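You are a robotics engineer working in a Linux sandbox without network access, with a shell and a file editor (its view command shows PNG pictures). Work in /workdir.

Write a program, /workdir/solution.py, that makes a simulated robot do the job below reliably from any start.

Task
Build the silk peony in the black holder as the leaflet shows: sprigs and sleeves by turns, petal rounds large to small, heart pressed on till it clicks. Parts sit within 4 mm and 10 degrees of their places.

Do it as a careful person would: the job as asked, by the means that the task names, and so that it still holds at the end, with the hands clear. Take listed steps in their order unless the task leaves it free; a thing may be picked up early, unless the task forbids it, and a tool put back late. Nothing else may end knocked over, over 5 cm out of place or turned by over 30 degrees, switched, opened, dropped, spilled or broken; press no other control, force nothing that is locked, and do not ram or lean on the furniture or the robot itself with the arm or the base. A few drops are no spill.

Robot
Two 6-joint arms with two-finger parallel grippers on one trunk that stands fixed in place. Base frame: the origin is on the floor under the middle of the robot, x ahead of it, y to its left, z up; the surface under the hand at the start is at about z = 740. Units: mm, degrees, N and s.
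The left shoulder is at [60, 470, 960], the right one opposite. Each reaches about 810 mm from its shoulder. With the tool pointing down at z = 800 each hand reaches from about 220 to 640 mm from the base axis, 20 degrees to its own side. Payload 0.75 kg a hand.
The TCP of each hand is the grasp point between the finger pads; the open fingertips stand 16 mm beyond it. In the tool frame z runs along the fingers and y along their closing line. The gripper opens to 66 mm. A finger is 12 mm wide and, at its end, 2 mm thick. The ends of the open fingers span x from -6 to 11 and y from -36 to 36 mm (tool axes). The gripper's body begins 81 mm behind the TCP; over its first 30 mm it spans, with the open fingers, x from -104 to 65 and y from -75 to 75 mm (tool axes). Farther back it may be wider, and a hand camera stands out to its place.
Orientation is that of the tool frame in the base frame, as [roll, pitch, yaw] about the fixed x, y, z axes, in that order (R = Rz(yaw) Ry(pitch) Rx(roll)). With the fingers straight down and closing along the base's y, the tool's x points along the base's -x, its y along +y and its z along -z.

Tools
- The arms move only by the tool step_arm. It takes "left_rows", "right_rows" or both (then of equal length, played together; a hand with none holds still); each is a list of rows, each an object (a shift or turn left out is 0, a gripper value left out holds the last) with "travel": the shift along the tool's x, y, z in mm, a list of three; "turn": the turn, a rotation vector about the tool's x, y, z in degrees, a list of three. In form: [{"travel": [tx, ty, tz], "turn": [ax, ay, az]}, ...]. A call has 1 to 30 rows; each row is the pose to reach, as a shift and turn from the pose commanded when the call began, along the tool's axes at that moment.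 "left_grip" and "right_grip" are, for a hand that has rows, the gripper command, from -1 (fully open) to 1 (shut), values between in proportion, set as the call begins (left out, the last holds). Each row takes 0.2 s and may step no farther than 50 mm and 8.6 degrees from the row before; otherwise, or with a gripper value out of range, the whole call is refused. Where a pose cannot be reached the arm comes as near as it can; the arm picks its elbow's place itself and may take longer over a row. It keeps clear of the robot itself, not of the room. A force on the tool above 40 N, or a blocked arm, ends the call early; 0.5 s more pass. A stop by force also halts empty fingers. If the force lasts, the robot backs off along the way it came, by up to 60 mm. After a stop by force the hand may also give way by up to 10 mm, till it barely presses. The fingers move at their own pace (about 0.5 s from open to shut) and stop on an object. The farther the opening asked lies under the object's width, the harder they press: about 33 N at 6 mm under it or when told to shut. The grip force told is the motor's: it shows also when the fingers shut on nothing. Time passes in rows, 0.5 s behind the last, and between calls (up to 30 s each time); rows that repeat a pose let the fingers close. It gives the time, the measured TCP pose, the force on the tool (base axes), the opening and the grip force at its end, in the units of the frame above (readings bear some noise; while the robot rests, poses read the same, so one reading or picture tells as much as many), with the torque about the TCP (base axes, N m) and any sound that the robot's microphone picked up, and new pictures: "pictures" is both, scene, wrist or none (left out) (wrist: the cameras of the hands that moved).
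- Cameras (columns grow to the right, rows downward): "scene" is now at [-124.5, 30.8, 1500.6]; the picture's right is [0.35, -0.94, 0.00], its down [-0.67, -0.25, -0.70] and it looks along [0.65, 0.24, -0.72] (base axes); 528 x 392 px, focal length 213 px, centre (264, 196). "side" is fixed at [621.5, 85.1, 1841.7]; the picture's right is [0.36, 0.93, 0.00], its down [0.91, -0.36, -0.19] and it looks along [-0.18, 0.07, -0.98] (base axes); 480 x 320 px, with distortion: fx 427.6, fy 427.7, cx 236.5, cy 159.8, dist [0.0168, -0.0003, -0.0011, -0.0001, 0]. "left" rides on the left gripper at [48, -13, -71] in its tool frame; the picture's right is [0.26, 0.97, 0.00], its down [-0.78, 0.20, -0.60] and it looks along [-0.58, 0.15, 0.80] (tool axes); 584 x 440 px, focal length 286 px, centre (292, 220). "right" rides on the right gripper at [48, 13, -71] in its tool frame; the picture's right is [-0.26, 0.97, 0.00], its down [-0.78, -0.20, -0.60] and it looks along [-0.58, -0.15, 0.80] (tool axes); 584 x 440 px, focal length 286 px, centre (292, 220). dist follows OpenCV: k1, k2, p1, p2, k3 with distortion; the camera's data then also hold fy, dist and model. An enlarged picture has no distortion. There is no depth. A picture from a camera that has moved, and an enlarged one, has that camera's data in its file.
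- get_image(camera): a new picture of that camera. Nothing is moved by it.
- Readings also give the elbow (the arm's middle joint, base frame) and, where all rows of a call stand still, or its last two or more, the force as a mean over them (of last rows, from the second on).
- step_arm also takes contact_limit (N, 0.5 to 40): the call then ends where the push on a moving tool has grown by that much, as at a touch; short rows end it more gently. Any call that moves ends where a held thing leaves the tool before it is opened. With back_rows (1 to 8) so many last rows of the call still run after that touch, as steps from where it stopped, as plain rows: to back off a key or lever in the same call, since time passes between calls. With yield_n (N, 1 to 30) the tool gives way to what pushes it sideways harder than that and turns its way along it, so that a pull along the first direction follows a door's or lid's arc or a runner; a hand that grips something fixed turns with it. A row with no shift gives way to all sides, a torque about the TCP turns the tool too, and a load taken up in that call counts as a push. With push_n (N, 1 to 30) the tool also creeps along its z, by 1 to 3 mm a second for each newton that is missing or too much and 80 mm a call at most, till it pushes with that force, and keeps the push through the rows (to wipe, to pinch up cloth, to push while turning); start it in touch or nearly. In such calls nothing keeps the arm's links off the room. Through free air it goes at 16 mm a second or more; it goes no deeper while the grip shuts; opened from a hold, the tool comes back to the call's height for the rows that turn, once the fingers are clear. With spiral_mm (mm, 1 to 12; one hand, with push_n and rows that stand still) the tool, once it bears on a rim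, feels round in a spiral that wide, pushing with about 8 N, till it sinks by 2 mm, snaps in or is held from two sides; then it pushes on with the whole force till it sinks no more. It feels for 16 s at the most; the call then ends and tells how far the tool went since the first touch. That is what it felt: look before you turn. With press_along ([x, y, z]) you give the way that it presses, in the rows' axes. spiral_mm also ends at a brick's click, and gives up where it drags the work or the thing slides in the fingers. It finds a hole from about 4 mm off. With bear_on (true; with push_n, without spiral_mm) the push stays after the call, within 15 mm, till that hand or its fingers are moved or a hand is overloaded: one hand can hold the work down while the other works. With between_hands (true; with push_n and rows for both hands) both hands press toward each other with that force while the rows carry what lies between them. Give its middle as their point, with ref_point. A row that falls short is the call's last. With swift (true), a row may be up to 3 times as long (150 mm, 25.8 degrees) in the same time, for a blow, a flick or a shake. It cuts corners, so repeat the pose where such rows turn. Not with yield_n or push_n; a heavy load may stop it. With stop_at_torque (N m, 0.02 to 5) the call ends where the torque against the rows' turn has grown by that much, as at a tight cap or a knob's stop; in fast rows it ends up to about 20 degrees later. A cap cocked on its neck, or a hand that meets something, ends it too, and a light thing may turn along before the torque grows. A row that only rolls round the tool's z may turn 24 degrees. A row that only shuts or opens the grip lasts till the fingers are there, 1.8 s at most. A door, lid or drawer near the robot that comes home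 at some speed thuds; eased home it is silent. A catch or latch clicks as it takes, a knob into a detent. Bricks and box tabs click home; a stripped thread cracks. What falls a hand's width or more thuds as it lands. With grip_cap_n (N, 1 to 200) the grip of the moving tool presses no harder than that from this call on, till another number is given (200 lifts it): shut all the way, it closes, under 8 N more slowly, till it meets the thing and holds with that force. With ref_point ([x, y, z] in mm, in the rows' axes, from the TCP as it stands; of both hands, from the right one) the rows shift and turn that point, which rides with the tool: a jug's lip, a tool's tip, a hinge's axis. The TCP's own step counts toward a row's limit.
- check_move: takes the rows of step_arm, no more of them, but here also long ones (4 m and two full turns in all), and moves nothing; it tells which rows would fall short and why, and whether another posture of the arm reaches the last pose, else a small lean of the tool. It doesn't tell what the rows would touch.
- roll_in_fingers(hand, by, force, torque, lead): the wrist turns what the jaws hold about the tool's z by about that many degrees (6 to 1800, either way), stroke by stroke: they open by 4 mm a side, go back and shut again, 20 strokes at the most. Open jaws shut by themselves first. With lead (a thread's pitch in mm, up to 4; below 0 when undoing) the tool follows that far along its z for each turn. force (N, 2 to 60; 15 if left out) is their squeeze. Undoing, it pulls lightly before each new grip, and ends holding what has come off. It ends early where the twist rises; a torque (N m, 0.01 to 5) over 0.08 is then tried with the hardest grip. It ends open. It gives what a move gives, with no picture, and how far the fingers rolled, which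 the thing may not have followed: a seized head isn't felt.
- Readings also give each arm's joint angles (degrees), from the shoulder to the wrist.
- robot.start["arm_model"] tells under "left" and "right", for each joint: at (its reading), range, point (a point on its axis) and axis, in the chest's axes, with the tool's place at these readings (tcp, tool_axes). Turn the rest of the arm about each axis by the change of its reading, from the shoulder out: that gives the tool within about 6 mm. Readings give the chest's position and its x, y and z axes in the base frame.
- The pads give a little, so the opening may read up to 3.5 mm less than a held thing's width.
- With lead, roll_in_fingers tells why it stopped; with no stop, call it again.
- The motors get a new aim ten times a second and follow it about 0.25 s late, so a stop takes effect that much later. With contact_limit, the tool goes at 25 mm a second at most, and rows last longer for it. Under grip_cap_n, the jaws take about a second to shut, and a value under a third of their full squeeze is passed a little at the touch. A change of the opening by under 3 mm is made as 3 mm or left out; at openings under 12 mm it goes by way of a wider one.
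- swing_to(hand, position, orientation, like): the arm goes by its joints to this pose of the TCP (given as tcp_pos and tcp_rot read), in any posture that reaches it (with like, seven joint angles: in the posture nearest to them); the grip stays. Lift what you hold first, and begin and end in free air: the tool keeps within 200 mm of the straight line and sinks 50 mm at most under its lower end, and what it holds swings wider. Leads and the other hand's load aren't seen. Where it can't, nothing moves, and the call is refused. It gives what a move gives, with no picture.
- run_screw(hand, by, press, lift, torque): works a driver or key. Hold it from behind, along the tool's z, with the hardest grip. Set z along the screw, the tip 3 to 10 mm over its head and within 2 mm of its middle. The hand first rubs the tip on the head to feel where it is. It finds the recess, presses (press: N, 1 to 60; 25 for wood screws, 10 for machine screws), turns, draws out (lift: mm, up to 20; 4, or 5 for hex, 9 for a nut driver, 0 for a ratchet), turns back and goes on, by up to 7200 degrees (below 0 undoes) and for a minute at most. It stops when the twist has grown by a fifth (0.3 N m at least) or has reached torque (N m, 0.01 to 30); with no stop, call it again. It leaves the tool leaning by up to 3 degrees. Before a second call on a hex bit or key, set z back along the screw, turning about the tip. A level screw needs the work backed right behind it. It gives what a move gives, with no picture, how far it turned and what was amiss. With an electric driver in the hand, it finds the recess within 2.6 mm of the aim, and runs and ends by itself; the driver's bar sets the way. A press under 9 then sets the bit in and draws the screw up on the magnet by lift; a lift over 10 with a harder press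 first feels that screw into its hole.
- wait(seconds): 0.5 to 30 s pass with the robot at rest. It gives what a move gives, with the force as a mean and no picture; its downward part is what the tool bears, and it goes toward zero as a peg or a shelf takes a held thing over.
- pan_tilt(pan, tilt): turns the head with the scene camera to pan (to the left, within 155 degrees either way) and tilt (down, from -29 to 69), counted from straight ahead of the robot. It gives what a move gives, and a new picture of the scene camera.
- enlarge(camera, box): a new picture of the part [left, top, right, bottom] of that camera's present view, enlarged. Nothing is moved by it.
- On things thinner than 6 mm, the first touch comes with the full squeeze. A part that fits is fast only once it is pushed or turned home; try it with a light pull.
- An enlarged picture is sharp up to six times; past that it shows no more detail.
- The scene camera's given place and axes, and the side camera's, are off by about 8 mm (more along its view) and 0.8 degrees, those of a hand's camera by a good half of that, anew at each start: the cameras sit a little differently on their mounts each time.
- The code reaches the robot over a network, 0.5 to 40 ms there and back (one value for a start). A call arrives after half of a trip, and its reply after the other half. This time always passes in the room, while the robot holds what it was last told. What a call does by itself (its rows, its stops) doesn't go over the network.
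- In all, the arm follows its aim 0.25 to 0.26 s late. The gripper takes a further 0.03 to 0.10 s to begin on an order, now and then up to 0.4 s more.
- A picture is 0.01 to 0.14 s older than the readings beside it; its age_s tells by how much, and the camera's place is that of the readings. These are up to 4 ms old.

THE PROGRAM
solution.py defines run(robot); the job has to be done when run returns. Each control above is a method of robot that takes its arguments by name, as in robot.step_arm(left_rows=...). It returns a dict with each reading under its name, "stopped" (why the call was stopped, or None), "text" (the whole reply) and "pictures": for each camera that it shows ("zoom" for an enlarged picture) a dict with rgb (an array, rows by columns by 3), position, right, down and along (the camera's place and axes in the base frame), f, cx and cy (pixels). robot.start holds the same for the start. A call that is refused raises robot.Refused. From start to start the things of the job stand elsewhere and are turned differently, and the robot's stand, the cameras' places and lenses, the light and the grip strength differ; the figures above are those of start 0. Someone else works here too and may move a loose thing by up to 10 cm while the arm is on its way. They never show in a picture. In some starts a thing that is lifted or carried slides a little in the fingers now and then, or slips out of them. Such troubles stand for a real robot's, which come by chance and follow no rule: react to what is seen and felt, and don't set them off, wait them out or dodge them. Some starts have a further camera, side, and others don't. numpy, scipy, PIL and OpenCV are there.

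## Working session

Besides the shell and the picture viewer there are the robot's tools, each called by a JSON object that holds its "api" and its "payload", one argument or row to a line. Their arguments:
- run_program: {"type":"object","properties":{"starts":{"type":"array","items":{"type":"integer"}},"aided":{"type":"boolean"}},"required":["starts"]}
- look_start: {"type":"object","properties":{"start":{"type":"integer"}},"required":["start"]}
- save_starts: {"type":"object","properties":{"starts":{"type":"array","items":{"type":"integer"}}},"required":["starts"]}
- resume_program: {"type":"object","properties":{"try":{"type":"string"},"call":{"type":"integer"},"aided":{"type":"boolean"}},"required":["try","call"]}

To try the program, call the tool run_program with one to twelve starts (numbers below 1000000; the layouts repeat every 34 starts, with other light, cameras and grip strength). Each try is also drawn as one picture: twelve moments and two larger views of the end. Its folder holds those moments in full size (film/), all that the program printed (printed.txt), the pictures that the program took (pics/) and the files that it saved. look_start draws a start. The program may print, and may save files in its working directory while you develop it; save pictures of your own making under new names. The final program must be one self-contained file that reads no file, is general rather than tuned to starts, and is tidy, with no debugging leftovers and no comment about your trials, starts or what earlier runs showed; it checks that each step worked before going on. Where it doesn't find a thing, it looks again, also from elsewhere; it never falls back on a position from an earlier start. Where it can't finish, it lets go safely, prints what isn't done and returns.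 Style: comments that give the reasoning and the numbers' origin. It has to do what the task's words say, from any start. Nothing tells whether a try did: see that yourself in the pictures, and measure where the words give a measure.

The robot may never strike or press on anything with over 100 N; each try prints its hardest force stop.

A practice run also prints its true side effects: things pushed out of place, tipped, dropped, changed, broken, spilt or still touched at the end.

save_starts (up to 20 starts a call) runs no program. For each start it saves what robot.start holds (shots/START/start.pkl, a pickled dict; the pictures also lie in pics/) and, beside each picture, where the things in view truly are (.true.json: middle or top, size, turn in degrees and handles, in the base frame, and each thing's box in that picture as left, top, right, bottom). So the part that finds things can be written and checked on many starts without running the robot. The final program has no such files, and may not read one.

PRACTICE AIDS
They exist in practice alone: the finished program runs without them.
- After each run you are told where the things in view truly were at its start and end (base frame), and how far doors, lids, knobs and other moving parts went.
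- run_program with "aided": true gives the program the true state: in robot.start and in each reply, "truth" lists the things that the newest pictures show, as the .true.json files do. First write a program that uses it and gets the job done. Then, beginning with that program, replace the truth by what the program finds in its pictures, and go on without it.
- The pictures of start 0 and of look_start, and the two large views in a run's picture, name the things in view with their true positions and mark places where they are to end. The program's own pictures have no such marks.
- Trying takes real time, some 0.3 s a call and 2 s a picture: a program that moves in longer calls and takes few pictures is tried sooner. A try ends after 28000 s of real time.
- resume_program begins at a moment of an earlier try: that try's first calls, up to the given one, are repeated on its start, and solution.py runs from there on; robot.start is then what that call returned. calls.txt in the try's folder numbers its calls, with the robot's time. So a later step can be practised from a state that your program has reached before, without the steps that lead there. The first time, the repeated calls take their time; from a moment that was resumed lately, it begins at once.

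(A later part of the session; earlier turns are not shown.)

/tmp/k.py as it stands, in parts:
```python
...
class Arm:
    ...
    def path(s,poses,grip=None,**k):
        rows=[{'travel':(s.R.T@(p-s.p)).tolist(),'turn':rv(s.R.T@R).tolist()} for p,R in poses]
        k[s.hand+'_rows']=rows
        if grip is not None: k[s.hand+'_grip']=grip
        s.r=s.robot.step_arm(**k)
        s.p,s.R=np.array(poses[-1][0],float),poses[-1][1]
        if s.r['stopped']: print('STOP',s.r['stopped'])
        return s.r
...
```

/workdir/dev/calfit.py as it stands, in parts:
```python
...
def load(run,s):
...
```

```bash
mkdir -p /workdir/src; cd /workdir; cat > src/10_base.py <<'EOF'
import itertools

import cv2
import numpy as np
from scipy import ndimage
from scipy.optimize import least_squares
from scipy.spatial.transform import Rotation

TABLE = 740.0
UP = np.array([0.0, 0.0, 1.0])


class Trouble(Exception):
    """A step that could not be done; the text says which and why."""


# ------------------------------------------------------------------ geometry

def turn(vector):
    """Rotation matrix (or matrices) of a rotation vector in degrees."""
    return Rotation.from_rotvec(np.array(vector, float), degrees=True).as_matrix()


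def turn_of(matrix):
    return Rotation.from_matrix(matrix).as_rotvec(degrees=True)


def norm(vector):
    return np.linalg.norm(vector, axis=-1)


def unit(vector):
    return np.asarray(vector, float) / norm(vector)[..., None]


def heading(azimuth):
    return np.array([np.cos(np.radians(azimuth)), np.sin(np.radians(azimuth)), 0.0])


def azimuth_of(vector):
    return np.degrees(np.arctan2(vector[1], vector[0]))


def wrap(angle, period=360.0):
    return (angle + period / 2) % period - period / 2


def at_height(point, z):
    return np.array([point[0], point[1], z], float)


def lean(yaw, tilt):
    """Tool axes with the fingers down and leaning toward the azimuth yaw, the hand camera behind them."""
    return turn([0, 0, yaw]) @ turn([0, -tilt, 0]) @ np.diag([-1.0, 1.0, -1.0])


# ---------------------------------------------------------------- kinematics
# Link lengths and joint ranges are those of robot.start["arm_model"]; the third of its seven joints is locked.

SHOULDER = {"left": np.array([60.0, 470.0, 960.0]), "right": np.array([60.0, -470.0, 960.0])}
MIRROR = {"left": -1.0, "right": 1.0}
UPPER_ARM = np.array([60.0, 0.0, 300.0])
FOREARM, HAND = 300.0, 200.0
FLANGE = np.array([[0, 0, 1.0], [0, 1, 0], [-1, 0, 0]])
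# The elbow is straight at 11 degrees; 22 costs only 3 mm of reach and leaves room to correct.
JOINT_LOW = np.array([-165.0, -95.0, 22.0, -160.0, -100.0, -160.0])
JOINT_HIGH = np.array([165.0, 67.0, 160.0, 160.0, 120.0, 160.0])


def about(axis, angle):
    """Rotation matrices about a coordinate axis, for an array of angles."""
    cos, sin = np.cos(np.radians(angle)), np.sin(np.radians(angle))
    i, j = (axis + 1) % 3, (axis + 2) % 3
    matrix = np.zeros(np.shape(angle) + (3, 3))
    matrix[..., axis, axis] = 1
    matrix[..., i, i] = matrix[..., j, j] = cos
    matrix[..., i, j], matrix[..., j, i] = -sin, sin
    return matrix


def forward(side, joints):
    """TCP, tool axes, wrist and elbow for one set of joint angles or for an array of them."""
    q, mirror = np.moveaxis(np.asarray(joints, float), -1, 0), MIRROR[side]
    axes = about(2, mirror * q[0]) @ about(1, q[1])
    elbow = SHOULDER[side] + axes @ UPPER_ARM
    axes = axes @ about(1, q[2] - 90)
    wrist = elbow + FOREARM * axes[..., 0]
    axes = axes @ about(0, mirror * q[3]) @ about(1, q[4]) @ about(0, mirror * q[5])
    return wrist + HAND * axes[..., 0], axes @ FLANGE, wrist, elbow


def inverse(side, tcp, axes, near=None):
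    """Joint angles, elbow up; the wrist is bent down unless near asks otherwise. Too far gives a straight elbow."""
    mirror, upper = MIRROR[side], norm(UPPER_ARM)
    wrist = tcp - HAND * axes[:, 2] - SHOULDER[side]
    waist = azimuth_of(wrist)
    bend = np.arccos(np.clip((wrist @ wrist - upper ** 2 - FOREARM ** 2) / (2 * upper * FOREARM), -1, 1))
    kink = np.arctan2(UPPER_ARM[0], UPPER_ARM[2])
    inner = np.arctan2(FOREARM * np.sin(bend), upper + FOREARM * np.cos(bend))
    shoulder = np.degrees(np.arctan2(norm(wrist[:2]), wrist[2]) - inner - kink)
    elbow = np.degrees(bend + kink)
    rest = (about(2, waist) @ about(1, shoulder + elbow - 90)).T @ axes @ FLANGE.T
    roll, pitch, spin = np.degrees([np.arctan2(rest[1, 0], -rest[2, 0]), np.arccos(np.clip(rest[0, 0], -1, 1)),
                                    np.arctan2(rest[0, 1], rest[0, 2])])
    plain = np.array([mirror * waist, shoulder, elbow, mirror * roll, pitch, mirror * spin])
    flipped = np.r_[plain[:3], wrap(plain[3] + 180), -pitch, wrap(plain[5] + 180)]
    if near is not None and norm(flipped - near) < norm(plain - near):
        return flipped
    return plain
EOF
cat > src/20_arm.py <<'EOF'


# ------------------------------------------------------------------ pictures

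class View:
    """A picture with the best known place of its camera."""

    def __init__(self, picture, place, axes):
        self.rgb, self.focal = picture["rgb"], picture["f"]
        self.centre = np.array([picture["cx"], picture["cy"]]) - 0.5     # pixel middles count from 0
        self.place, self.axes = place, axes
        self.size = np.array(self.rgb.shape[1::-1])

    def depth(self, points):
        return (points - self.place) @ self.axes[:, 2]

    def pixel(self, points):
        local = (np.asarray(points, float) - self.place) @ self.axes
        return self.centre + self.focal * local[..., :2] / np.maximum(local[..., 2:], 1.0)

    def ray(self, pixel):
        flat = (np.asarray(pixel, float) - self.centre) / self.focal
        return unit(np.concatenate([flat, np.ones_like(flat[..., :1])], -1) @ self.axes.T)

    def on_level(self, pixel, z):
        ray = self.ray(pixel)
        return self.place + ray * ((z - self.place[2]) / ray[..., 2:])

    def shows(self, points, margin=0):
        pixel = self.pixel(points)
        return ((pixel >= margin) & (pixel <= self.size - 1 - margin)).all(-1)


def told_pose(picture):
    axes = np.array([picture["right"], picture["down"], picture["along"]], float).T
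    return np.array(picture["position"], float), Rotation.from_matrix(axes).as_matrix()


def enlarge_box(view, point, width):
    """A box of the picture's own shape round point, about width mm wide there; six times is the sharp limit."""
    half = view.size / 2 * np.clip(width * view.focal / view.depth(point) / view.size[0], 1 / 6, 1)
    middle = np.clip(view.pixel(point), half, view.size - half)
    return [int(round(v)) for v in np.r_[middle - half, middle + half]]


# ---------------------------------------------------------------------- arms

def true_chain(side, joints, errors):
    """forward() with the arm's errors: six joint offsets, then the shift and the turn of its foot."""
    tcp, axes, wrist, elbow = forward(side, joints + errors[:6])
    foot, shoulder = turn(errors[9:12]), SHOULDER[side]
    tcp, wrist, elbow = ((point - shoulder) @ foot.T + shoulder + errors[6:9] for point in (tcp, wrist, elbow))
    return tcp, foot @ axes, wrist, elbow


class Arm:
    """One arm. Poses in and out are true ones; errors (see calibrate) leads from the readings to them."""

    def __init__(self, robot, side):
        self.robot, self.side, self.reply = robot, side, robot.start
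        self.errors = np.zeros(18)          # 12 for true_chain, then the shift and turn of the camera on the hand
        self.command = self.read()          # rows count from the commanded pose, so it is followed here
        self.load = np.zeros((0, 4))        # spheres round what the hand holds
        tcp, axes = self.command
        place, camera = told_pose(robot.start["pictures"][side])
        self.mount = axes.T @ (place - tcp), axes.T @ camera

    def value(self, name):
        return self.reply[f"{self.side}_{name}"]

    def read(self):
        angles = Rotation.from_euler("xyz", self.value("tcp_rot"), degrees=True)
        return np.array(self.value("tcp_pos"), float), angles.as_matrix()

    def joints(self, pose=None):
        """Joint angles of a read pose, which is told more finely than the angles are."""
        return inverse(self.side, *(pose or self.read()), np.delete(self.value("joint angles"), 2))

    def pose(self):
        return true_chain(self.side, self.joints(), self.errors)[:2]

    def point(self, offset):
        tcp, axes = self.pose()
        return tcp + axes @ offset

    def opening(self):
        return self.value("gripper_width")

    def solve(self, tcp, axes):
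        """The joint readings for a true pose; None if it is out of reach or the wrist would be nearly straight."""
        foot, shoulder = turn(self.errors[9:12]), SHOULDER[self.side]
        tcp = foot.T @ (tcp - self.errors[6:9] - shoulder) + shoulder
        joints = inverse(self.side, tcp, foot.T @ axes) - self.errors[:6]
        return joints if (joints > JOINT_LOW).all() and (joints < JOINT_HIGH).all() and joints[4] > 12 else None

    def camera(self, joints, errors=None):
        errors = self.errors if errors is None else errors
        tcp, axes = true_chain(self.side, joints, errors)[:2]
        return tcp + axes @ (self.mount[0] + errors[12:15]), axes @ turn(errors[15:18]) @ self.mount[1]

    def view(self, picture):
        place, camera = told_pose(picture)
        axes = camera @ self.mount[1].T
        joints = self.joints((place - axes @ self.mount[0], axes))
        view = View(picture, *self.camera(joints))
        view.joints = joints
        return view

    def look(self, point=None, width=None):
        """A new picture of the hand's camera; with point and width, enlarged to that many mm round the point."""
        if point is None:
            self.reply = self.robot.get_image(camera=self.side)
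            return self.view(self.reply["pictures"][self.side])
        whole = View(self.robot.start["pictures"][self.side], *self.camera(self.joints()))
        self.reply = self.robot.enlarge(camera=self.side, box=enlarge_box(whole, point, width))
        return self.view(self.reply["pictures"]["zoom"])

    def play(self, poses, grip=None, **options):
        """Command these read poses, one a row. False if the robot stopped on the way."""
        for first in range(0, len(poses), 30):
            tcp, axes = self.command
            options[f"{self.side}_rows"] = [{"travel": (axes.T @ (p - tcp)).tolist(), "turn": turn_of(axes.T @ a).tolist()}
                                            for p, a in poses[first:first + 30]]
            if grip is not None:
                options[f"{self.side}_grip"] = grip
            self.reply = self.robot.step_arm(**options)
            if self.reply["stopped"]:
                self.command = self.read()
                return False
            self.command = poses[first:first + 30][-1]
        return True

    def follow(self, corners, pace=40):
        """Go straight in joint space through the corners, at most pace mm and 7 degrees a row, easing in and out."""
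        corners = np.array([self.joints(self.command), *corners])
        fine = np.concatenate([np.linspace(a, b, 40) for a, b in zip(corners, corners[1:])])
        tcp, axes = forward(self.side, fine)[:2]
        steps = np.maximum(norm(np.diff(tcp, axis=0)) / pace, norm(turn_of(axes[:-1].transpose(0, 2, 1) @ axes[1:])) / 7)
        along = np.r_[0, np.cumsum(steps)]
        speeds = np.r_[0.3, 0.6, np.ones(int(max(0, np.ceil(along[-1] - 1.9)))), 0.6, 0.3, 0.1]
        marks = np.cumsum(speeds) / speeds.sum() * along[-1]
        rows = np.stack([np.interp(marks, along, column) for column in fine.T], -1)
        return self.play(list(zip(*forward(self.side, rows)[:2])))

    def shift(self, travel, rotation=(0, 0, 0), pace=10, **options):
        """Move the command by a shift and a turn (base axes), never to where the elbow would be straight."""
        tcp, axes = self.command
        travel, rotation = np.asarray(travel, float), np.asarray(rotation, float)
        count = int(max(1, np.ceil(norm(travel) / pace), np.ceil(norm(rotation) / 5)))
        poses = []
        for part in np.arange(1, count + 1) / count:
            place, turned = tcp + travel * part, turn(rotation * part) @ axes
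            wrist = place - HAND * turned[:, 2] - SHOULDER[self.side]
            poses.append((place - unit(wrist) * max(0, norm(wrist) - 605), turned))
        return self.play(poses, **options)

    def set_opening(self, width, **options):
        return self.play([self.command], grip=1 - width / 33, **options)
EOF
cat > src/dev_head.py <<'EOF'


import pickle, time
np.set_printoptions(precision=2, suppress=True, linewidth=200)
def log(*a):
    with open('log.txt','a') as f: f.write(' '.join(str(x) for x in a)+'\n')
def pack(r):
    r={k:v for k,v in r.items() if k!='text'}
    r['pictures']={k:dict(v,rgb=cv2.imencode('.png',v['rgb'])[1].tobytes()) for k,v in r.get('pictures',{}).items()}
    return r
def dump(tag,*a):
    with open('data.pkl','ab') as f: pickle.dump((tag,)+a,f)
EOF
cat > dev/e13.py <<'EOF'
def park(arm):
    p=np.array([290,-520*MIRROR[arm.side],1080.]); R=lean(-10*MIRROR[arm.side],10)
    arm.reply=arm.robot.swing_to(hand=arm.side,position=p.tolist(),orientation=Rotation.from_matrix(R).as_euler('xyz',degrees=True).tolist()); arm.command=(p,R)
def study_poses(arm,marks,count):
    found=[]
    sight=arm.mount[1]@unit([0,-.25,1])
    for mark,swing,tilt,cant,dist in itertools.product(marks,(-70,-35,0,35,70),(-20,-5,10),(-18,0,18),(210,330)):
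        axes=lean(azimuth_of(mark-SHOULDER[arm.side])+swing,tilt)@turn([cant,0,0])
        tcp=mark-axes@(sight*dist+arm.mount[0])
        q=arm.solve(tcp,axes)
        hull=tcp+np.array([[0,0,16],[-104,0,-90],[0,75,-90],[0,-75,-90],[0,0,-230]])@axes.T
        if q is not None and 30<q[2]<140 and abs(q[3])<70 and q[4]>25 and hull[:,0].max()<570 and hull[:,2].min()>815 and tcp[0]>260 and (axes@sight)[2]<-.8: found.append(q)
    found=np.array(found); scaled=found/found.std(0); chosen=[0]
    while len(chosen)<count: chosen.append(norm(scaled[:,None]-scaled[chosen]).min(1).argmax())
    left=list(found[chosen]); out=[arm.joints()]
    while left: out.append(left.pop(int(np.argmin(norm(np.array(left)-out[-1])))))
    log(len(found)); return out[1:]
def run(robot):
    L,R=Arm(robot,'left'),Arm(robot,'right')
    dump('start',pack(robot.start))
    park(L); park(R)
    r=robot.pan_tilt(pan=8,tilt=47); dump('scene',pack(r))
    T={(t['name'],tuple(t['centre'])):t for t in r['truth']+robot.start['truth']}
    pic=r['pictures']['scene']; v=View(pic,*told_pose(pic))
    for y in (-290,-20,230,480):
      for x in (360,640):
        r=robot.enlarge(camera='scene',box=enlarge_box(v,np.array([x,y,745.]),400)); dump('tile',pack(r))
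    marks=[at_height(t['centre'],747) for t in T.values() if t['name'] in('petal round','stem holder')]
    for arm in (L,R):
        for q in study_poses(arm,marks,13):
            ok=arm.follow([q]); w=arm.look(); dump(arm.side,pack(arm.reply)); log(arm.side,ok,q,arm.joints()-q)
        p=np.array([290,-520*MIRROR[arm.side],1080.]); arm.follow([arm.solve(p,lean(-10*MIRROR[arm.side],10))])
EOF
cat > tools/b2.sh <<'EOF'
cd /workdir; cat src/10_base.py src/20_arm.py src/dev_head.py "$@" > solution.py
EOF
sh tools/b2.sh dev/e13.py; python - <<'EOF'
import pickle,time
exec(open('/workdir/solution.py').read())
class Rb: start=pickle.load(open('/workdir/shots/1/start.pkl','rb'))
for s in ('left','right'):
    a=Arm(Rb,s); print(a.mount[0],a.joints(),a.value('joint angles'))
    t=time.time(); Q=study_poses(a,[np.array(m,float) for m in [(445,6,747),(473,309,747),(516,472,747),(527,14,747),(614,268,747),(641,-38,747),(704,463,747),(510,136,747)]],13); print(time.time()-t)
    for q in Q: print(q,forward(s,q)[0])
EOF
cat log.txt; rm log.txt
```

```text
[ 47.89 -11.98 -70.57] [50.98 12.28 84.77 -0.   83.6  50.98] [51.0, 12.4, 0.0, 84.7, 0.0, 83.6, 50.9]
0.08650922775268555
[38.56 37.7  51.22 26.13 85.72 60.7 ] [434.7   58.99 987.6 ]
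[58.48 58.66 32.22 -9.8  87.1  78.49] [399.76 -19.06 863.25]
[ 18.85  19.14  82.82 -10.22  78.07  91.22] [496.22 357.81 964.65]
[42.6  27.02 93.6  -7.7  39.69 79.51] [451.28 133.41 859.85]
[ 40.28  -6.5  119.69 -12.2   49.05  93.97] [358.17 259.14 959.44]
[ -2.47 -12.25 125.65  13.    49.24  24.19] [392.72 450.22 959.44]
[-15.04  20.84 103.76  32.47  55.69  39.71] [491.91 494.19 869.95]
[ 31.6   32.63  80.97   7.49  58.93 -43.44] [485.95 181.79 863.25]
[ 61.92  44.21  63.12 -28.    69.23 -52.28] [399.7   19.77 865.1 ]
[ 36.3   43.73  41.23   9.97  93.92 -83.23] [485.38 114.63 964.65]
[-24.15  18.2   87.17  17.57  85.68 -63.53] [453.37 580.39 959.44]
[ 19.     2.59 107.33 -28.36  70.36 -44.18] [431.65 436.69 976.  ]
[ 37.94  38.78  51.52 -12.76 113.3   10.84] [443.48 222.46 976.  ]
[ 47.37  12.19 -70.96] [51.07 12.21 85.35  0.06 83.01 50.96] [51.0, 12.3, 0.0, 85.2, 0.1, 83.1, 50.9]
0.07679414749145508
[49.75 15.78 90.82 11.55 55.69 27.09] [350.46 -75.71 959.32]
[47.91 34.58 80.26 13.63 48.02 22.67] [404.43 -36.46 859.59]
[48.3  35.77 55.6  -0.4  78.64  2.33] [432.63 -53.78 964.24]
[ 33.77  39.88  51.09  19.82  83.59 -15.13] [ 485.96 -104.03  959.32]
[ 37.25  25.9   75.05  20.6   74.74 -20.09] [ 414.42 -115.16  959.32]
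[ 53.03  20.44  81.5  -12.43  63.52 -64.66] [394.84 -89.23 968.61]
[ 64.44  31.14  64.89 -26.64  80.08 -56.02] [364.29 -38.45 975.48]
[ 49.39  52.18  46.18 -12.43  67.3  -64.06] [494.22 -24.63 863.44]
[ 37.25  47.06  35.13  10.01  96.62 -82.53] [ 486.06 -102.69  964.24]
[ 56.65  48.85  32.35 -18.49  95.36 -27.47] [427.36 -26.69 968.61]
[40.38 49.95 51.29 27.04 74.2  56.1 ] [447.08 -26.01 869.86]
[56.86 36.08 57.83 -7.11 66.77 80.94] [402.05  12.2  959.32]
[63.26 23.05 79.64 -8.24 58.25 83.8 ] [320.69  -6.7  959.32]
159
38
```

{"api": "run_program", "payload": {
  "starts": [0,1,5,9,21,30],
  "aided": true
}}

```text
start 0: the program crashed; ended at 9 s after 13 calls; force stops 0; side effects: none; picture: runs/022_start0/film.png
truly, at the start (base frame, mm): stem holder middle [482.0, 182.0, 760.0], turned -54.0 degrees; flower stem middle [295.0, 288.0, 757.0], turned -175.0 degrees; leaf sprig middle [379.0, -153.0, 746.0], turned -90.0 degrees; stem sleeve middle [358.0, 137.0, 751.0], turned -123.0 degrees; leaf sprig middle [462.0, -119.0, 746.0], turned 79.0 degrees; stem sleeve middle [288.0, -22.0, 759.0], turned 35.0 degrees; leaf sprig middle [588.0, -137.0, 746.0], turned -90.0 degrees; stem sleeve middle [303.0, -277.0, 751.0], turned 98.0 degrees; calyx middle [399.0, -27.0, 746.0], turned -97.0 degrees; petal round middle [682.0, 514.0, 747.0], turned -161.0 degrees; petal round middle [407.0, 345.0, 751.0], turned -70.0 degrees; petal round middle [369.0, 507.0, 754.0], turned 34.0 degrees; petal round middle [569.0, 335.0, 754.0], turned -9.0 degrees; petal round middle [563.0, 24.0, 753.0], turned 1.0 degrees; petal round middle [378.0, 41.0, 752.0], turned -158.0 degrees; petal round middle [595.0, 139.0, 750.0], turned 92.0 degrees
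truly, at the end (base frame, mm): stem holder middle [482.0, 182.0, 760.0], turned -54.0 degrees; flower stem middle [295.0, 288.0, 757.0], turned -175.0 degrees; leaf sprig middle [379.0, -153.0, 746.0], turned -90.0 degrees; stem sleeve middle [358.0, 137.0, 751.0], turned -123.0 degrees; leaf sprig middle [462.0, -119.0, 746.0], turned 79.0 degrees; stem sleeve middle [288.0, -22.0, 759.0], turned 35.0 degrees; leaf sprig middle [588.0, -137.0, 746.0], turned -90.0 degrees; stem sleeve middle [303.0, -277.0, 751.0], turned 98.0 degrees; calyx middle [399.0, -27.0, 746.0], turned -97.0 degrees; petal round middle [682.0, 514.0, 747.0], turned -161.0 degrees; petal round middle [407.0, 345.0, 751.0], turned -70.0 degrees; petal round middle [369.0, 507.0, 754.0], turned 34.0 degrees; petal round middle [569.0, 335.0, 754.0], turned -9.0 degrees; petal round middle [563.0, 24.0, 753.0], turned 1.0 degrees; petal round middle [378.0, 41.0, 752.0], turned -158.0 degrees; petal round middle [595.0, 139.0, 750.0], turned 92.0 degrees
Traceback (most recent call last):
  File "solution.py", line 310, in run
    ok=arm.follow([q]); w=arm.look(); dump(arm.side,pack(arm.reply)); log(arm.side,ok,q,arm.joints()-q)
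                          ~~~~~~~~^^
  File "solution.py", line 222, in look
    return self.view(self.reply["pictures"][self.side])
           ~~~~~~~~~^^^^^^^^^^^^^^^^^^^^^^^^^^^^^^^^^^^
  File "solution.py", line 213, in view
    joints = self.joints((place - axes @ self.mount[0], axes))
  File "solution.py", line 186, in joints
    return inverse(self.side, *(pose or self.read()), np.delete(self.value("joint angles"), 2))
                                                                ~~~~~~~~~~^^^^^^^^^^^^^^^^
  File "solution.py", line 178, in value
    return self.reply[f"{self.side}_{name}"]
           ~~~~~~~~~~^^^^^^^^^^^^^^^^^^^^^^^
KeyError: 'left_joint angles'

start 1: the program crashed; ended at 8 s after 13 calls; force stops 0; side effects: none; picture: runs/022_start1/film.png
truly, at the start (base frame, mm): stem holder middle [510.0, 136.0, 760.0], turned -111.0 degrees; flower stem middle [344.0, 223.0, 757.0], turned 177.0 degrees; leaf sprig middle [451.0, -192.0, 746.0], turned -89.0 degrees; stem sleeve middle [413.0, 84.0, 751.0], turned -35.0 degrees; leaf sprig middle [516.0, -160.0, 746.0], turned 98.0 degrees; stem sleeve middle [451.0, -75.0, 751.0], turned 2.0 degrees; leaf sprig middle [621.0, -186.0, 746.0], turned -88.0 degrees; stem sleeve middle [395.0, -293.0, 751.0], turned -55.0 degrees; calyx middle [470.0, -295.0, 746.0], turned -174.0 degrees; petal round middle [704.0, 463.0, 747.0], turned -134.0 degrees; petal round middle [473.0, 309.0, 751.0], turned -87.0 degrees; petal round middle [516.0, 472.0, 754.0], turned -66.0 degrees; petal round middle [614.0, 268.0, 754.0], turned -10.0 degrees; petal round middle [641.0, -38.0, 753.0], turned 52.0 degrees; petal round middle [445.0, 6.0, 752.0], turned -20.0 degrees;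 petal round middle [527.0, 14.0, 750.0], turned 42.0 degrees
truly, at the end (base frame, mm): stem holder middle [510.0, 136.0, 760.0], turned -111.0 degrees; flower stem middle [344.0, 223.0, 757.0], turned 177.0 degrees; leaf sprig middle [451.0, -192.0, 746.0], turned -89.0 degrees; stem sleeve middle [413.0, 84.0, 751.0], turned -35.0 degrees; leaf sprig middle [516.0, -160.0, 746.0], turned 98.0 degrees; stem sleeve middle [451.0, -75.0, 751.0], turned 2.0 degrees; leaf sprig middle [621.0, -186.0, 746.0], turned -88.0 degrees; stem sleeve middle [395.0, -293.0, 751.0], turned -55.0 degrees; calyx middle [470.0, -295.0, 746.0], turned -174.0 degrees; petal round middle [704.0, 463.0, 747.0], turned -134.0 degrees; petal round middle [473.0, 309.0, 751.0], turned -87.0 degrees; petal round middle [516.0, 472.0, 754.0], turned -66.0 degrees; petal round middle [614.0, 268.0, 754.0], turned -10.0 degrees; petal round middle [641.0, -38.0, 753.0], turned 52.0 degrees; petal round middle [445.0, 6.0, 752.0], turned -20.0 degrees; petal round middle [527.0, 14.0, 750.0], turned 42.0 degrees
Traceback (most recent call last):
  File "solution.py", line 310, in run
    ok=arm.follow([q]); w=arm.look(); dump(arm.side,pack(arm.reply)); log(arm.side,ok,q,arm.joints()-q)
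                          ~~~~~~~~^^
  File "solution.py", line 222, in look
    return self.view(self.reply["pictures"][self.side])
           ~~~~~~~~~^^^^^^^^^^^^^^^^^^^^^^^^^^^^^^^^^^^
  File "solution.py", line 213, in view
    joints = self.joints((place - axes @ self.mount[0], axes))
  File "solution.py", line 186, in joints
    return inverse(self.side, *(pose or self.read()), np.delete(self.value("joint angles"), 2))
                                                                ~~~~~~~~~~^^^^^^^^^^^^^^^^
  File "solution.py", line 178, in value
    return self.reply[f"{self.side}_{name}"]
           ~~~~~~~~~~^^^^^^^^^^^^^^^^^^^^^^^
KeyError: 'left_joint angles'

start 5: the program crashed; ended at 9 s after 13 calls; force stops 0; side effects: none; picture: runs/022_start5/film.png
truly, at the start (base frame, mm): stem holder middle [493.0, 100.0, 760.0], turned 69.0 degrees; flower stem middle [302.0, 209.0, 757.0], turned 179.0 degrees; leaf sprig middle [394.0, -190.0, 746.0], turned -90.0 degrees; stem sleeve middle [325.0, 62.0, 751.0], turned 164.0 degrees; leaf sprig middle [450.0, -192.0, 746.0], turned -94.0 degrees; stem sleeve middle [284.0, -46.0, 751.0], turned -44.0 degrees; leaf sprig middle [594.0, -199.0, 746.0], turned -70.0 degrees; stem sleeve middle [274.0, -251.0, 751.0], turned -12.0 degrees; calyx middle [419.0, -311.0, 746.0], turned -42.0 degrees; petal round middle [713.0, 428.0, 747.0], turned 82.0 degrees; petal round middle [428.0, 322.0, 751.0], turned -49.0 degrees; petal round middle [446.0, 511.0, 754.0], turned 47.0 degrees; petal round middle [590.0, 253.0, 754.0], turned -70.0 degrees; petal round middle [577.0, -48.0, 753.0], turned -75.0 degrees; petal round middle [399.0, -36.0, 752.0], turned -4.0 degrees; petal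 round middle [471.0, -62.0, 750.0], turned 115.0 degrees
truly, at the end (base frame, mm): stem holder middle [493.0, 100.0, 760.0], turned 69.0 degrees; flower stem middle [302.0, 209.0, 757.0], turned 179.0 degrees; leaf sprig middle [394.0, -190.0, 746.0], turned -90.0 degrees; leaf sprig middle [450.0, -192.0, 746.0], turned -94.0 degrees; stem sleeve middle [284.0, -46.0, 751.0], turned -44.0 degrees; leaf sprig middle [594.0, -199.0, 746.0], turned -70.0 degrees; stem sleeve middle [274.0, -251.0, 751.0], turned -12.0 degrees; calyx middle [419.0, -311.0, 746.0], turned -42.0 degrees; petal round middle [713.0, 428.0, 747.0], turned 82.0 degrees; petal round middle [428.0, 322.0, 751.0], turned -49.0 degrees; petal round middle [446.0, 511.0, 754.0], turned 47.0 degrees; petal round middle [590.0, 253.0, 754.0], turned -70.0 degrees; petal round middle [577.0, -48.0, 753.0], turned -75.0 degrees; petal round middle [399.0, -36.0, 752.0], turned -4.0 degrees; petal round middle [471.0, -62.0, 750.0], turned 115.0 degrees; stamen ring middle [302.0, -314.0, 748.0], turned 74.0 degrees
Traceback (most recent call last):
  File "solution.py", line 310, in run
    ok=arm.follow([q]); w=arm.look(); dump(arm.side,pack(arm.reply)); log(arm.side,ok,q,arm.joints()-q)
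                          ~~~~~~~~^^
  File "solution.py", line 222, in look
    return self.view(self.reply["pictures"][self.side])
           ~~~~~~~~~^^^^^^^^^^^^^^^^^^^^^^^^^^^^^^^^^^^
  File "solution.py", line 213, in view
    joints = self.joints((place - axes @ self.mount[0], axes))
  File "solution.py", line 186, in joints
    return inverse(self.side, *(pose or self.read()), np.delete(self.value("joint angles"), 2))
                                                                ~~~~~~~~~~^^^^^^^^^^^^^^^^
  File "solution.py", line 178, in value
    return self.reply[f"{self.side}_{name}"]
           ~~~~~~~~~~^^^^^^^^^^^^^^^^^^^^^^^
KeyError: 'left_joint angles'

start 9: the program crashed; ended at 8 s after 13 calls; force stops 0; side effects: none; picture: runs/022_start9/film.png
truly, at the start (base frame, mm): stem holder middle [550.0, 174.0, 760.0], turned 42.0 degrees; flower stem middle [343.0, 249.0, 757.0], turned 174.0 degrees; leaf sprig middle [445.0, -167.0, 746.0], turned 94.0 degrees; stem sleeve middle [337.0, 78.0, 745.0], turned -132.0 degrees; leaf sprig middle [509.0, -131.0, 746.0], turned -92.0 degrees; leaf sprig middle [624.0, -148.0, 746.0], turned 76.0 degrees; stem sleeve middle [375.0, -167.0, 759.0], turned -139.0 degrees; calyx middle [570.0, -83.0, 746.0], turned 94.0 degrees; petal round middle [776.0, 532.0, 747.0], turned 151.0 degrees; petal round middle [468.0, 388.0, 751.0], turned -78.0 degrees; petal round middle [497.0, 546.0, 754.0], turned -43.0 degrees; petal round middle [617.0, 358.0, 754.0], turned 44.0 degrees; petal round middle [627.0, 40.0, 753.0], turned 10.0 degrees; petal round middle [450.0, 49.0, 752.0], turned 64.0 degrees; petal round middle [534.0, 0.0, 750.0], turned -96.0 degrees; stamen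 ring middle [471.0, -243.0, 748.0], turned -133.0 degrees
truly, at the end (base frame, mm): stem holder middle [550.0, 174.0, 760.0], turned 42.0 degrees; flower stem middle [343.0, 249.0, 757.0], turned 174.0 degrees; leaf sprig middle [445.0, -167.0, 746.0], turned 94.0 degrees; stem sleeve middle [337.0, 78.0, 745.0], turned -132.0 degrees; leaf sprig middle [509.0, -131.0, 746.0], turned -92.0 degrees; leaf sprig middle [624.0, -148.0, 746.0], turned 76.0 degrees; calyx middle [570.0, -83.0, 746.0], turned 94.0 degrees; petal round middle [776.0, 532.0, 747.0], turned 151.0 degrees; petal round middle [468.0, 388.0, 751.0], turned -78.0 degrees; petal round middle [497.0, 546.0, 754.0], turned -43.0 degrees; petal round middle [617.0, 358.0, 754.0], turned 44.0 degrees; petal round middle [627.0, 40.0, 753.0], turned 10.0 degrees; petal round middle [450.0, 49.0, 752.0], turned 64.0 degrees; petal round middle [534.0, 0.0, 750.0], turned -96.0 degrees; stamen ring middle [471.0, -243.0, 748.0], turned -133.0 degrees; flower heart middle [439.0, -49.0, 748.0], turned 173.0 degrees
Traceback (most recent call last):
  File "solution.py", line 310, in run
    ok=arm.follow([q]); w=arm.look(); dump(arm.side,pack(arm.reply)); log(arm.side,ok,q,arm.joints()-q)
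                          ~~~~~~~~^^
  File "solution.py", line 222, in look
    return self.view(self.reply["pictures"][self.side])
           ~~~~~~~~~^^^^^^^^^^^^^^^^^^^^^^^^^^^^^^^^^^^
  File "solution.py", line 213, in view
    joints = self.joints((place - axes @ self.mount[0], axes))
  File "solution.py", line 186, in joints
    return inverse(self.side, *(pose or self.read()), np.delete(self.value("joint angles"), 2))
                                                                ~~~~~~~~~~^^^^^^^^^^^^^^^^
  File "solution.py", line 178, in value
    return self.reply[f"{self.side}_{name}"]
           ~~~~~~~~~~^^^^^^^^^^^^^^^^^^^^^^^
KeyError: 'left_joint angles'

start 21: the program crashed; ended at 8 s after 13 calls; force stops 0; side effects: none; picture: runs/022_start21/film.png
truly, at the start (base frame, mm): stem holder middle [490.0, 196.0, 760.0], turned -102.0 degrees; flower stem middle [342.0, 254.0, 757.0], turned 176.0 degrees; leaf sprig middle [432.0, -104.0, 746.0], turned -86.0 degrees; stem sleeve middle [398.0, 112.0, 751.0], turned -144.0 degrees; leaf sprig middle [495.0, -130.0, 746.0], turned -91.0 degrees; stem sleeve middle [402.0, -53.0, 745.0], turned -105.0 degrees; leaf sprig middle [598.0, -111.0, 746.0], turned 124.0 degrees; stem sleeve middle [441.0, -275.0, 751.0], turned -160.0 degrees; calyx middle [548.0, -301.0, 746.0], turned -45.0 degrees; petal round middle [620.0, 468.0, 747.0], turned -94.0 degrees; petal round middle [463.0, 345.0, 751.0], turned -65.0 degrees; petal round middle [412.0, 492.0, 754.0], turned 174.0 degrees; petal round middle [607.0, 332.0, 754.0], turned 148.0 degrees; petal round middle [624.0, 9.0, 753.0], turned -2.0 degrees; petal round middle [436.0, 24.0, 752.0], turned -91.0 degrees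; petal round middle [529.0, 64.0, 750.0], turned 150.0 degrees
truly, at the end (base frame, mm): stem holder middle [490.0, 196.0, 760.0], turned -102.0 degrees; flower stem middle [342.0, 254.0, 757.0], turned 176.0 degrees; leaf sprig middle [432.0, -104.0, 746.0], turned -86.0 degrees; leaf sprig middle [495.0, -130.0, 746.0], turned -91.0 degrees; stem sleeve middle [402.0, -53.0, 745.0], turned -105.0 degrees; leaf sprig middle [598.0, -111.0, 746.0], turned 124.0 degrees; stem sleeve middle [441.0, -275.0, 751.0], turned -160.0 degrees; calyx middle [548.0, -301.0, 746.0], turned -45.0 degrees; petal round middle [620.0, 468.0, 747.0], turned -94.0 degrees; petal round middle [463.0, 345.0, 751.0], turned -65.0 degrees; petal round middle [412.0, 492.0, 754.0], turned 174.0 degrees; petal round middle [607.0, 332.0, 754.0], turned 148.0 degrees; petal round middle [624.0, 9.0, 753.0], turned -2.0 degrees; petal round middle [436.0, 24.0, 752.0], turned -91.0 degrees; petal round middle [529.0, 64.0, 750.0], turned 150.0 degrees; stamen ring middle [599.0, 85.0, 748.0], turned 96.0 degrees
Traceback (most recent call last):
  File "solution.py", line 310, in run
    ok=arm.follow([q]); w=arm.look(); dump(arm.side,pack(arm.reply)); log(arm.side,ok,q,arm.joints()-q)
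                          ~~~~~~~~^^
  File "solution.py", line 222, in look
    return self.view(self.reply["pictures"][self.side])
           ~~~~~~~~~^^^^^^^^^^^^^^^^^^^^^^^^^^^^^^^^^^^
  File "solution.py", line 213, in view
    joints = self.joints((place - axes @ self.mount[0], axes))
  File "solution.py", line 186, in joints
    return inverse(self.side, *(pose or self.read()), np.delete(self.value("joint angles"), 2))
                                                                ~~~~~~~~~~^^^^^^^^^^^^^^^^
  File "solution.py", line 178, in value
    return self.reply[f"{self.side}_{name}"]
           ~~~~~~~~~~^^^^^^^^^^^^^^^^^^^^^^^
KeyError: 'left_joint angles'

start 30: the program crashed; ended at 9 s after 13 calls; force stops 0; side effects: none; picture: runs/022_start30/film.png
truly, at the start (base frame, mm): stem holder middle [432.0, 204.0, 760.0], turned -14.0 degrees; flower stem middle [308.0, 229.0, 757.0], turned -170.0 degrees; leaf sprig middle [385.0, -97.0, 746.0], turned -102.0 degrees; stem sleeve middle [372.0, 121.0, 751.0], turned 94.0 degrees; leaf sprig middle [592.0, -160.0, 746.0], turned -73.0 degrees; stem sleeve middle [272.0, -78.0, 751.0], turned 91.0 degrees; leaf sprig middle [480.0, -189.0, 746.0], turned -108.0 degrees; stem sleeve middle [320.0, -251.0, 751.0], turned -148.0 degrees; calyx middle [554.0, 78.0, 746.0], turned 17.0 degrees; petal round middle [552.0, 513.0, 747.0], turned -17.0 degrees; petal round middle [425.0, 363.0, 751.0], turned -179.0 degrees; petal round middle [333.0, 508.0, 754.0], turned 159.0 degrees; petal round middle [559.0, 348.0, 754.0], turned -18.0 degrees; petal round middle [604.0, -14.0, 753.0], turned -34.0 degrees; petal round middle [393.0, 29.0, 752.0], turned 128.0 degrees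; petal round middle [546.0, 144.0, 750.0], turned 71.0 degrees
truly, at the end (base frame, mm): stem holder middle [432.0, 204.0, 760.0], turned -14.0 degrees; flower stem middle [308.0, 229.0, 757.0], turned -170.0 degrees; leaf sprig middle [385.0, -97.0, 746.0], turned -102.0 degrees; stem sleeve middle [372.0, 121.0, 751.0], turned 94.0 degrees; leaf sprig middle [592.0, -160.0, 746.0], turned -73.0 degrees; stem sleeve middle [272.0, -78.0, 751.0], turned 91.0 degrees; leaf sprig middle [480.0, -189.0, 746.0], turned -108.0 degrees; stem sleeve middle [320.0, -251.0, 751.0], turned -148.0 degrees; calyx middle [554.0, 78.0, 746.0], turned 17.0 degrees; petal round middle [552.0, 513.0, 747.0], turned -17.0 degrees; petal round middle [425.0, 363.0, 751.0], turned -179.0 degrees; petal round middle [333.0, 508.0, 754.0], turned 159.0 degrees; petal round middle [559.0, 348.0, 754.0], turned -18.0 degrees; petal round middle [604.0, -14.0, 753.0], turned -34.0 degrees; petal round middle [393.0, 29.0, 752.0], turned 128.0 degrees; petal round middle [546.0, 144.0, 750.0], turned 71.0 degrees
Traceback (most recent call last):
  File "solution.py", line 310, in run
    ok=arm.follow([q]); w=arm.look(); dump(arm.side,pack(arm.reply)); log(arm.side,ok,q,arm.joints()-q)
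                          ~~~~~~~~^^
  File "solution.py", line 222, in look
    return self.view(self.reply["pictures"][self.side])
           ~~~~~~~~~^^^^^^^^^^^^^^^^^^^^^^^^^^^^^^^^^^^
  File "solution.py", line 213, in view
    joints = self.joints((place - axes @ self.mount[0], axes))
  File "solution.py", line 186, in joints
    return inverse(self.side, *(pose or self.read()), np.delete(self.value("joint angles"), 2))
                                                                ~~~~~~~~~~^^^^^^^^^^^^^^^^
  File "solution.py", line 178, in value
    return self.reply[f"{self.side}_{name}"]
           ~~~~~~~~~~^^^^^^^^^^^^^^^^^^^^^^^
KeyError: 'left_joint angles'
```

```bash
cd /workdir; cat > tools/data.py <<'EOF'
import pickle, cv2, numpy as np
def load(folder):
    out=[]
    with open(f'/workdir/runs/{folder}/data.pkl','rb') as f:
        while True:
            try: rec=pickle.load(f)
            except EOFError: break
            for r in rec:
                if isinstance(r,dict) and 'pictures' in r:
                    for v in r['pictures'].values(): v['rgb']=cv2.imdecode(np.frombuffer(v['rgb'],np.uint8),1)
            out.append(rec)
    return out
def sheet(ims,cols,path='/workdir/view/a.png',scale=1):
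    ims=[cv2.resize(np.ascontiguousarray(i if i.ndim==3 else np.dstack([i]*3)),None,fx=scale,fy=scale,interpolation=cv2.INTER_AREA if scale<1 else cv2.INTER_LINEAR) for i in ims]
    h=max(i.shape[0] for i in ims)+2; w=max(i.shape[1] for i in ims)+2
    M=np.zeros(((len(ims)+cols-1)//cols*h,cols*w,3),np.uint8)
    for k,i in enumerate(ims): M[k//cols*h:k//cols*h+i.shape[0],k%cols*w:k%cols*w+i.shape[1]]=i
    cv2.imwrite(path,M[...,::-1])
EOF
python - <<'EOF'
import sys; sys.path.insert(0,'/workdir/tools')
from data import *
D=load('022_start9')
sheet([d[1]['pictures']['zoom']['rgb'] for d in D if d[0]=='tile']+[D[1][1]['pictures']['scene']['rgb']],3)
sheet([d[1]['pictures'][d[0]]['rgb'][::-1,::-1] for d in D if d[0] in('left','right')],7,'/workdir/view/b.png',.45)
EOF
cut -c1-150 runs/022_start9/log.txt | head -8
```

```text
171Traceback (most recent call last):
  File "<stdin>", line 5, in <module>
  File "/workdir/tools/data.py", line 15, in sheet
    h=max(i.shape[0] for i in ims)+2; w=max(i.shape[1] for i in ims)+2
      ~~~^^^^^^^^^^^^^^^^^^^^^^^^^
ValueError: max() iterable argument is empty
```

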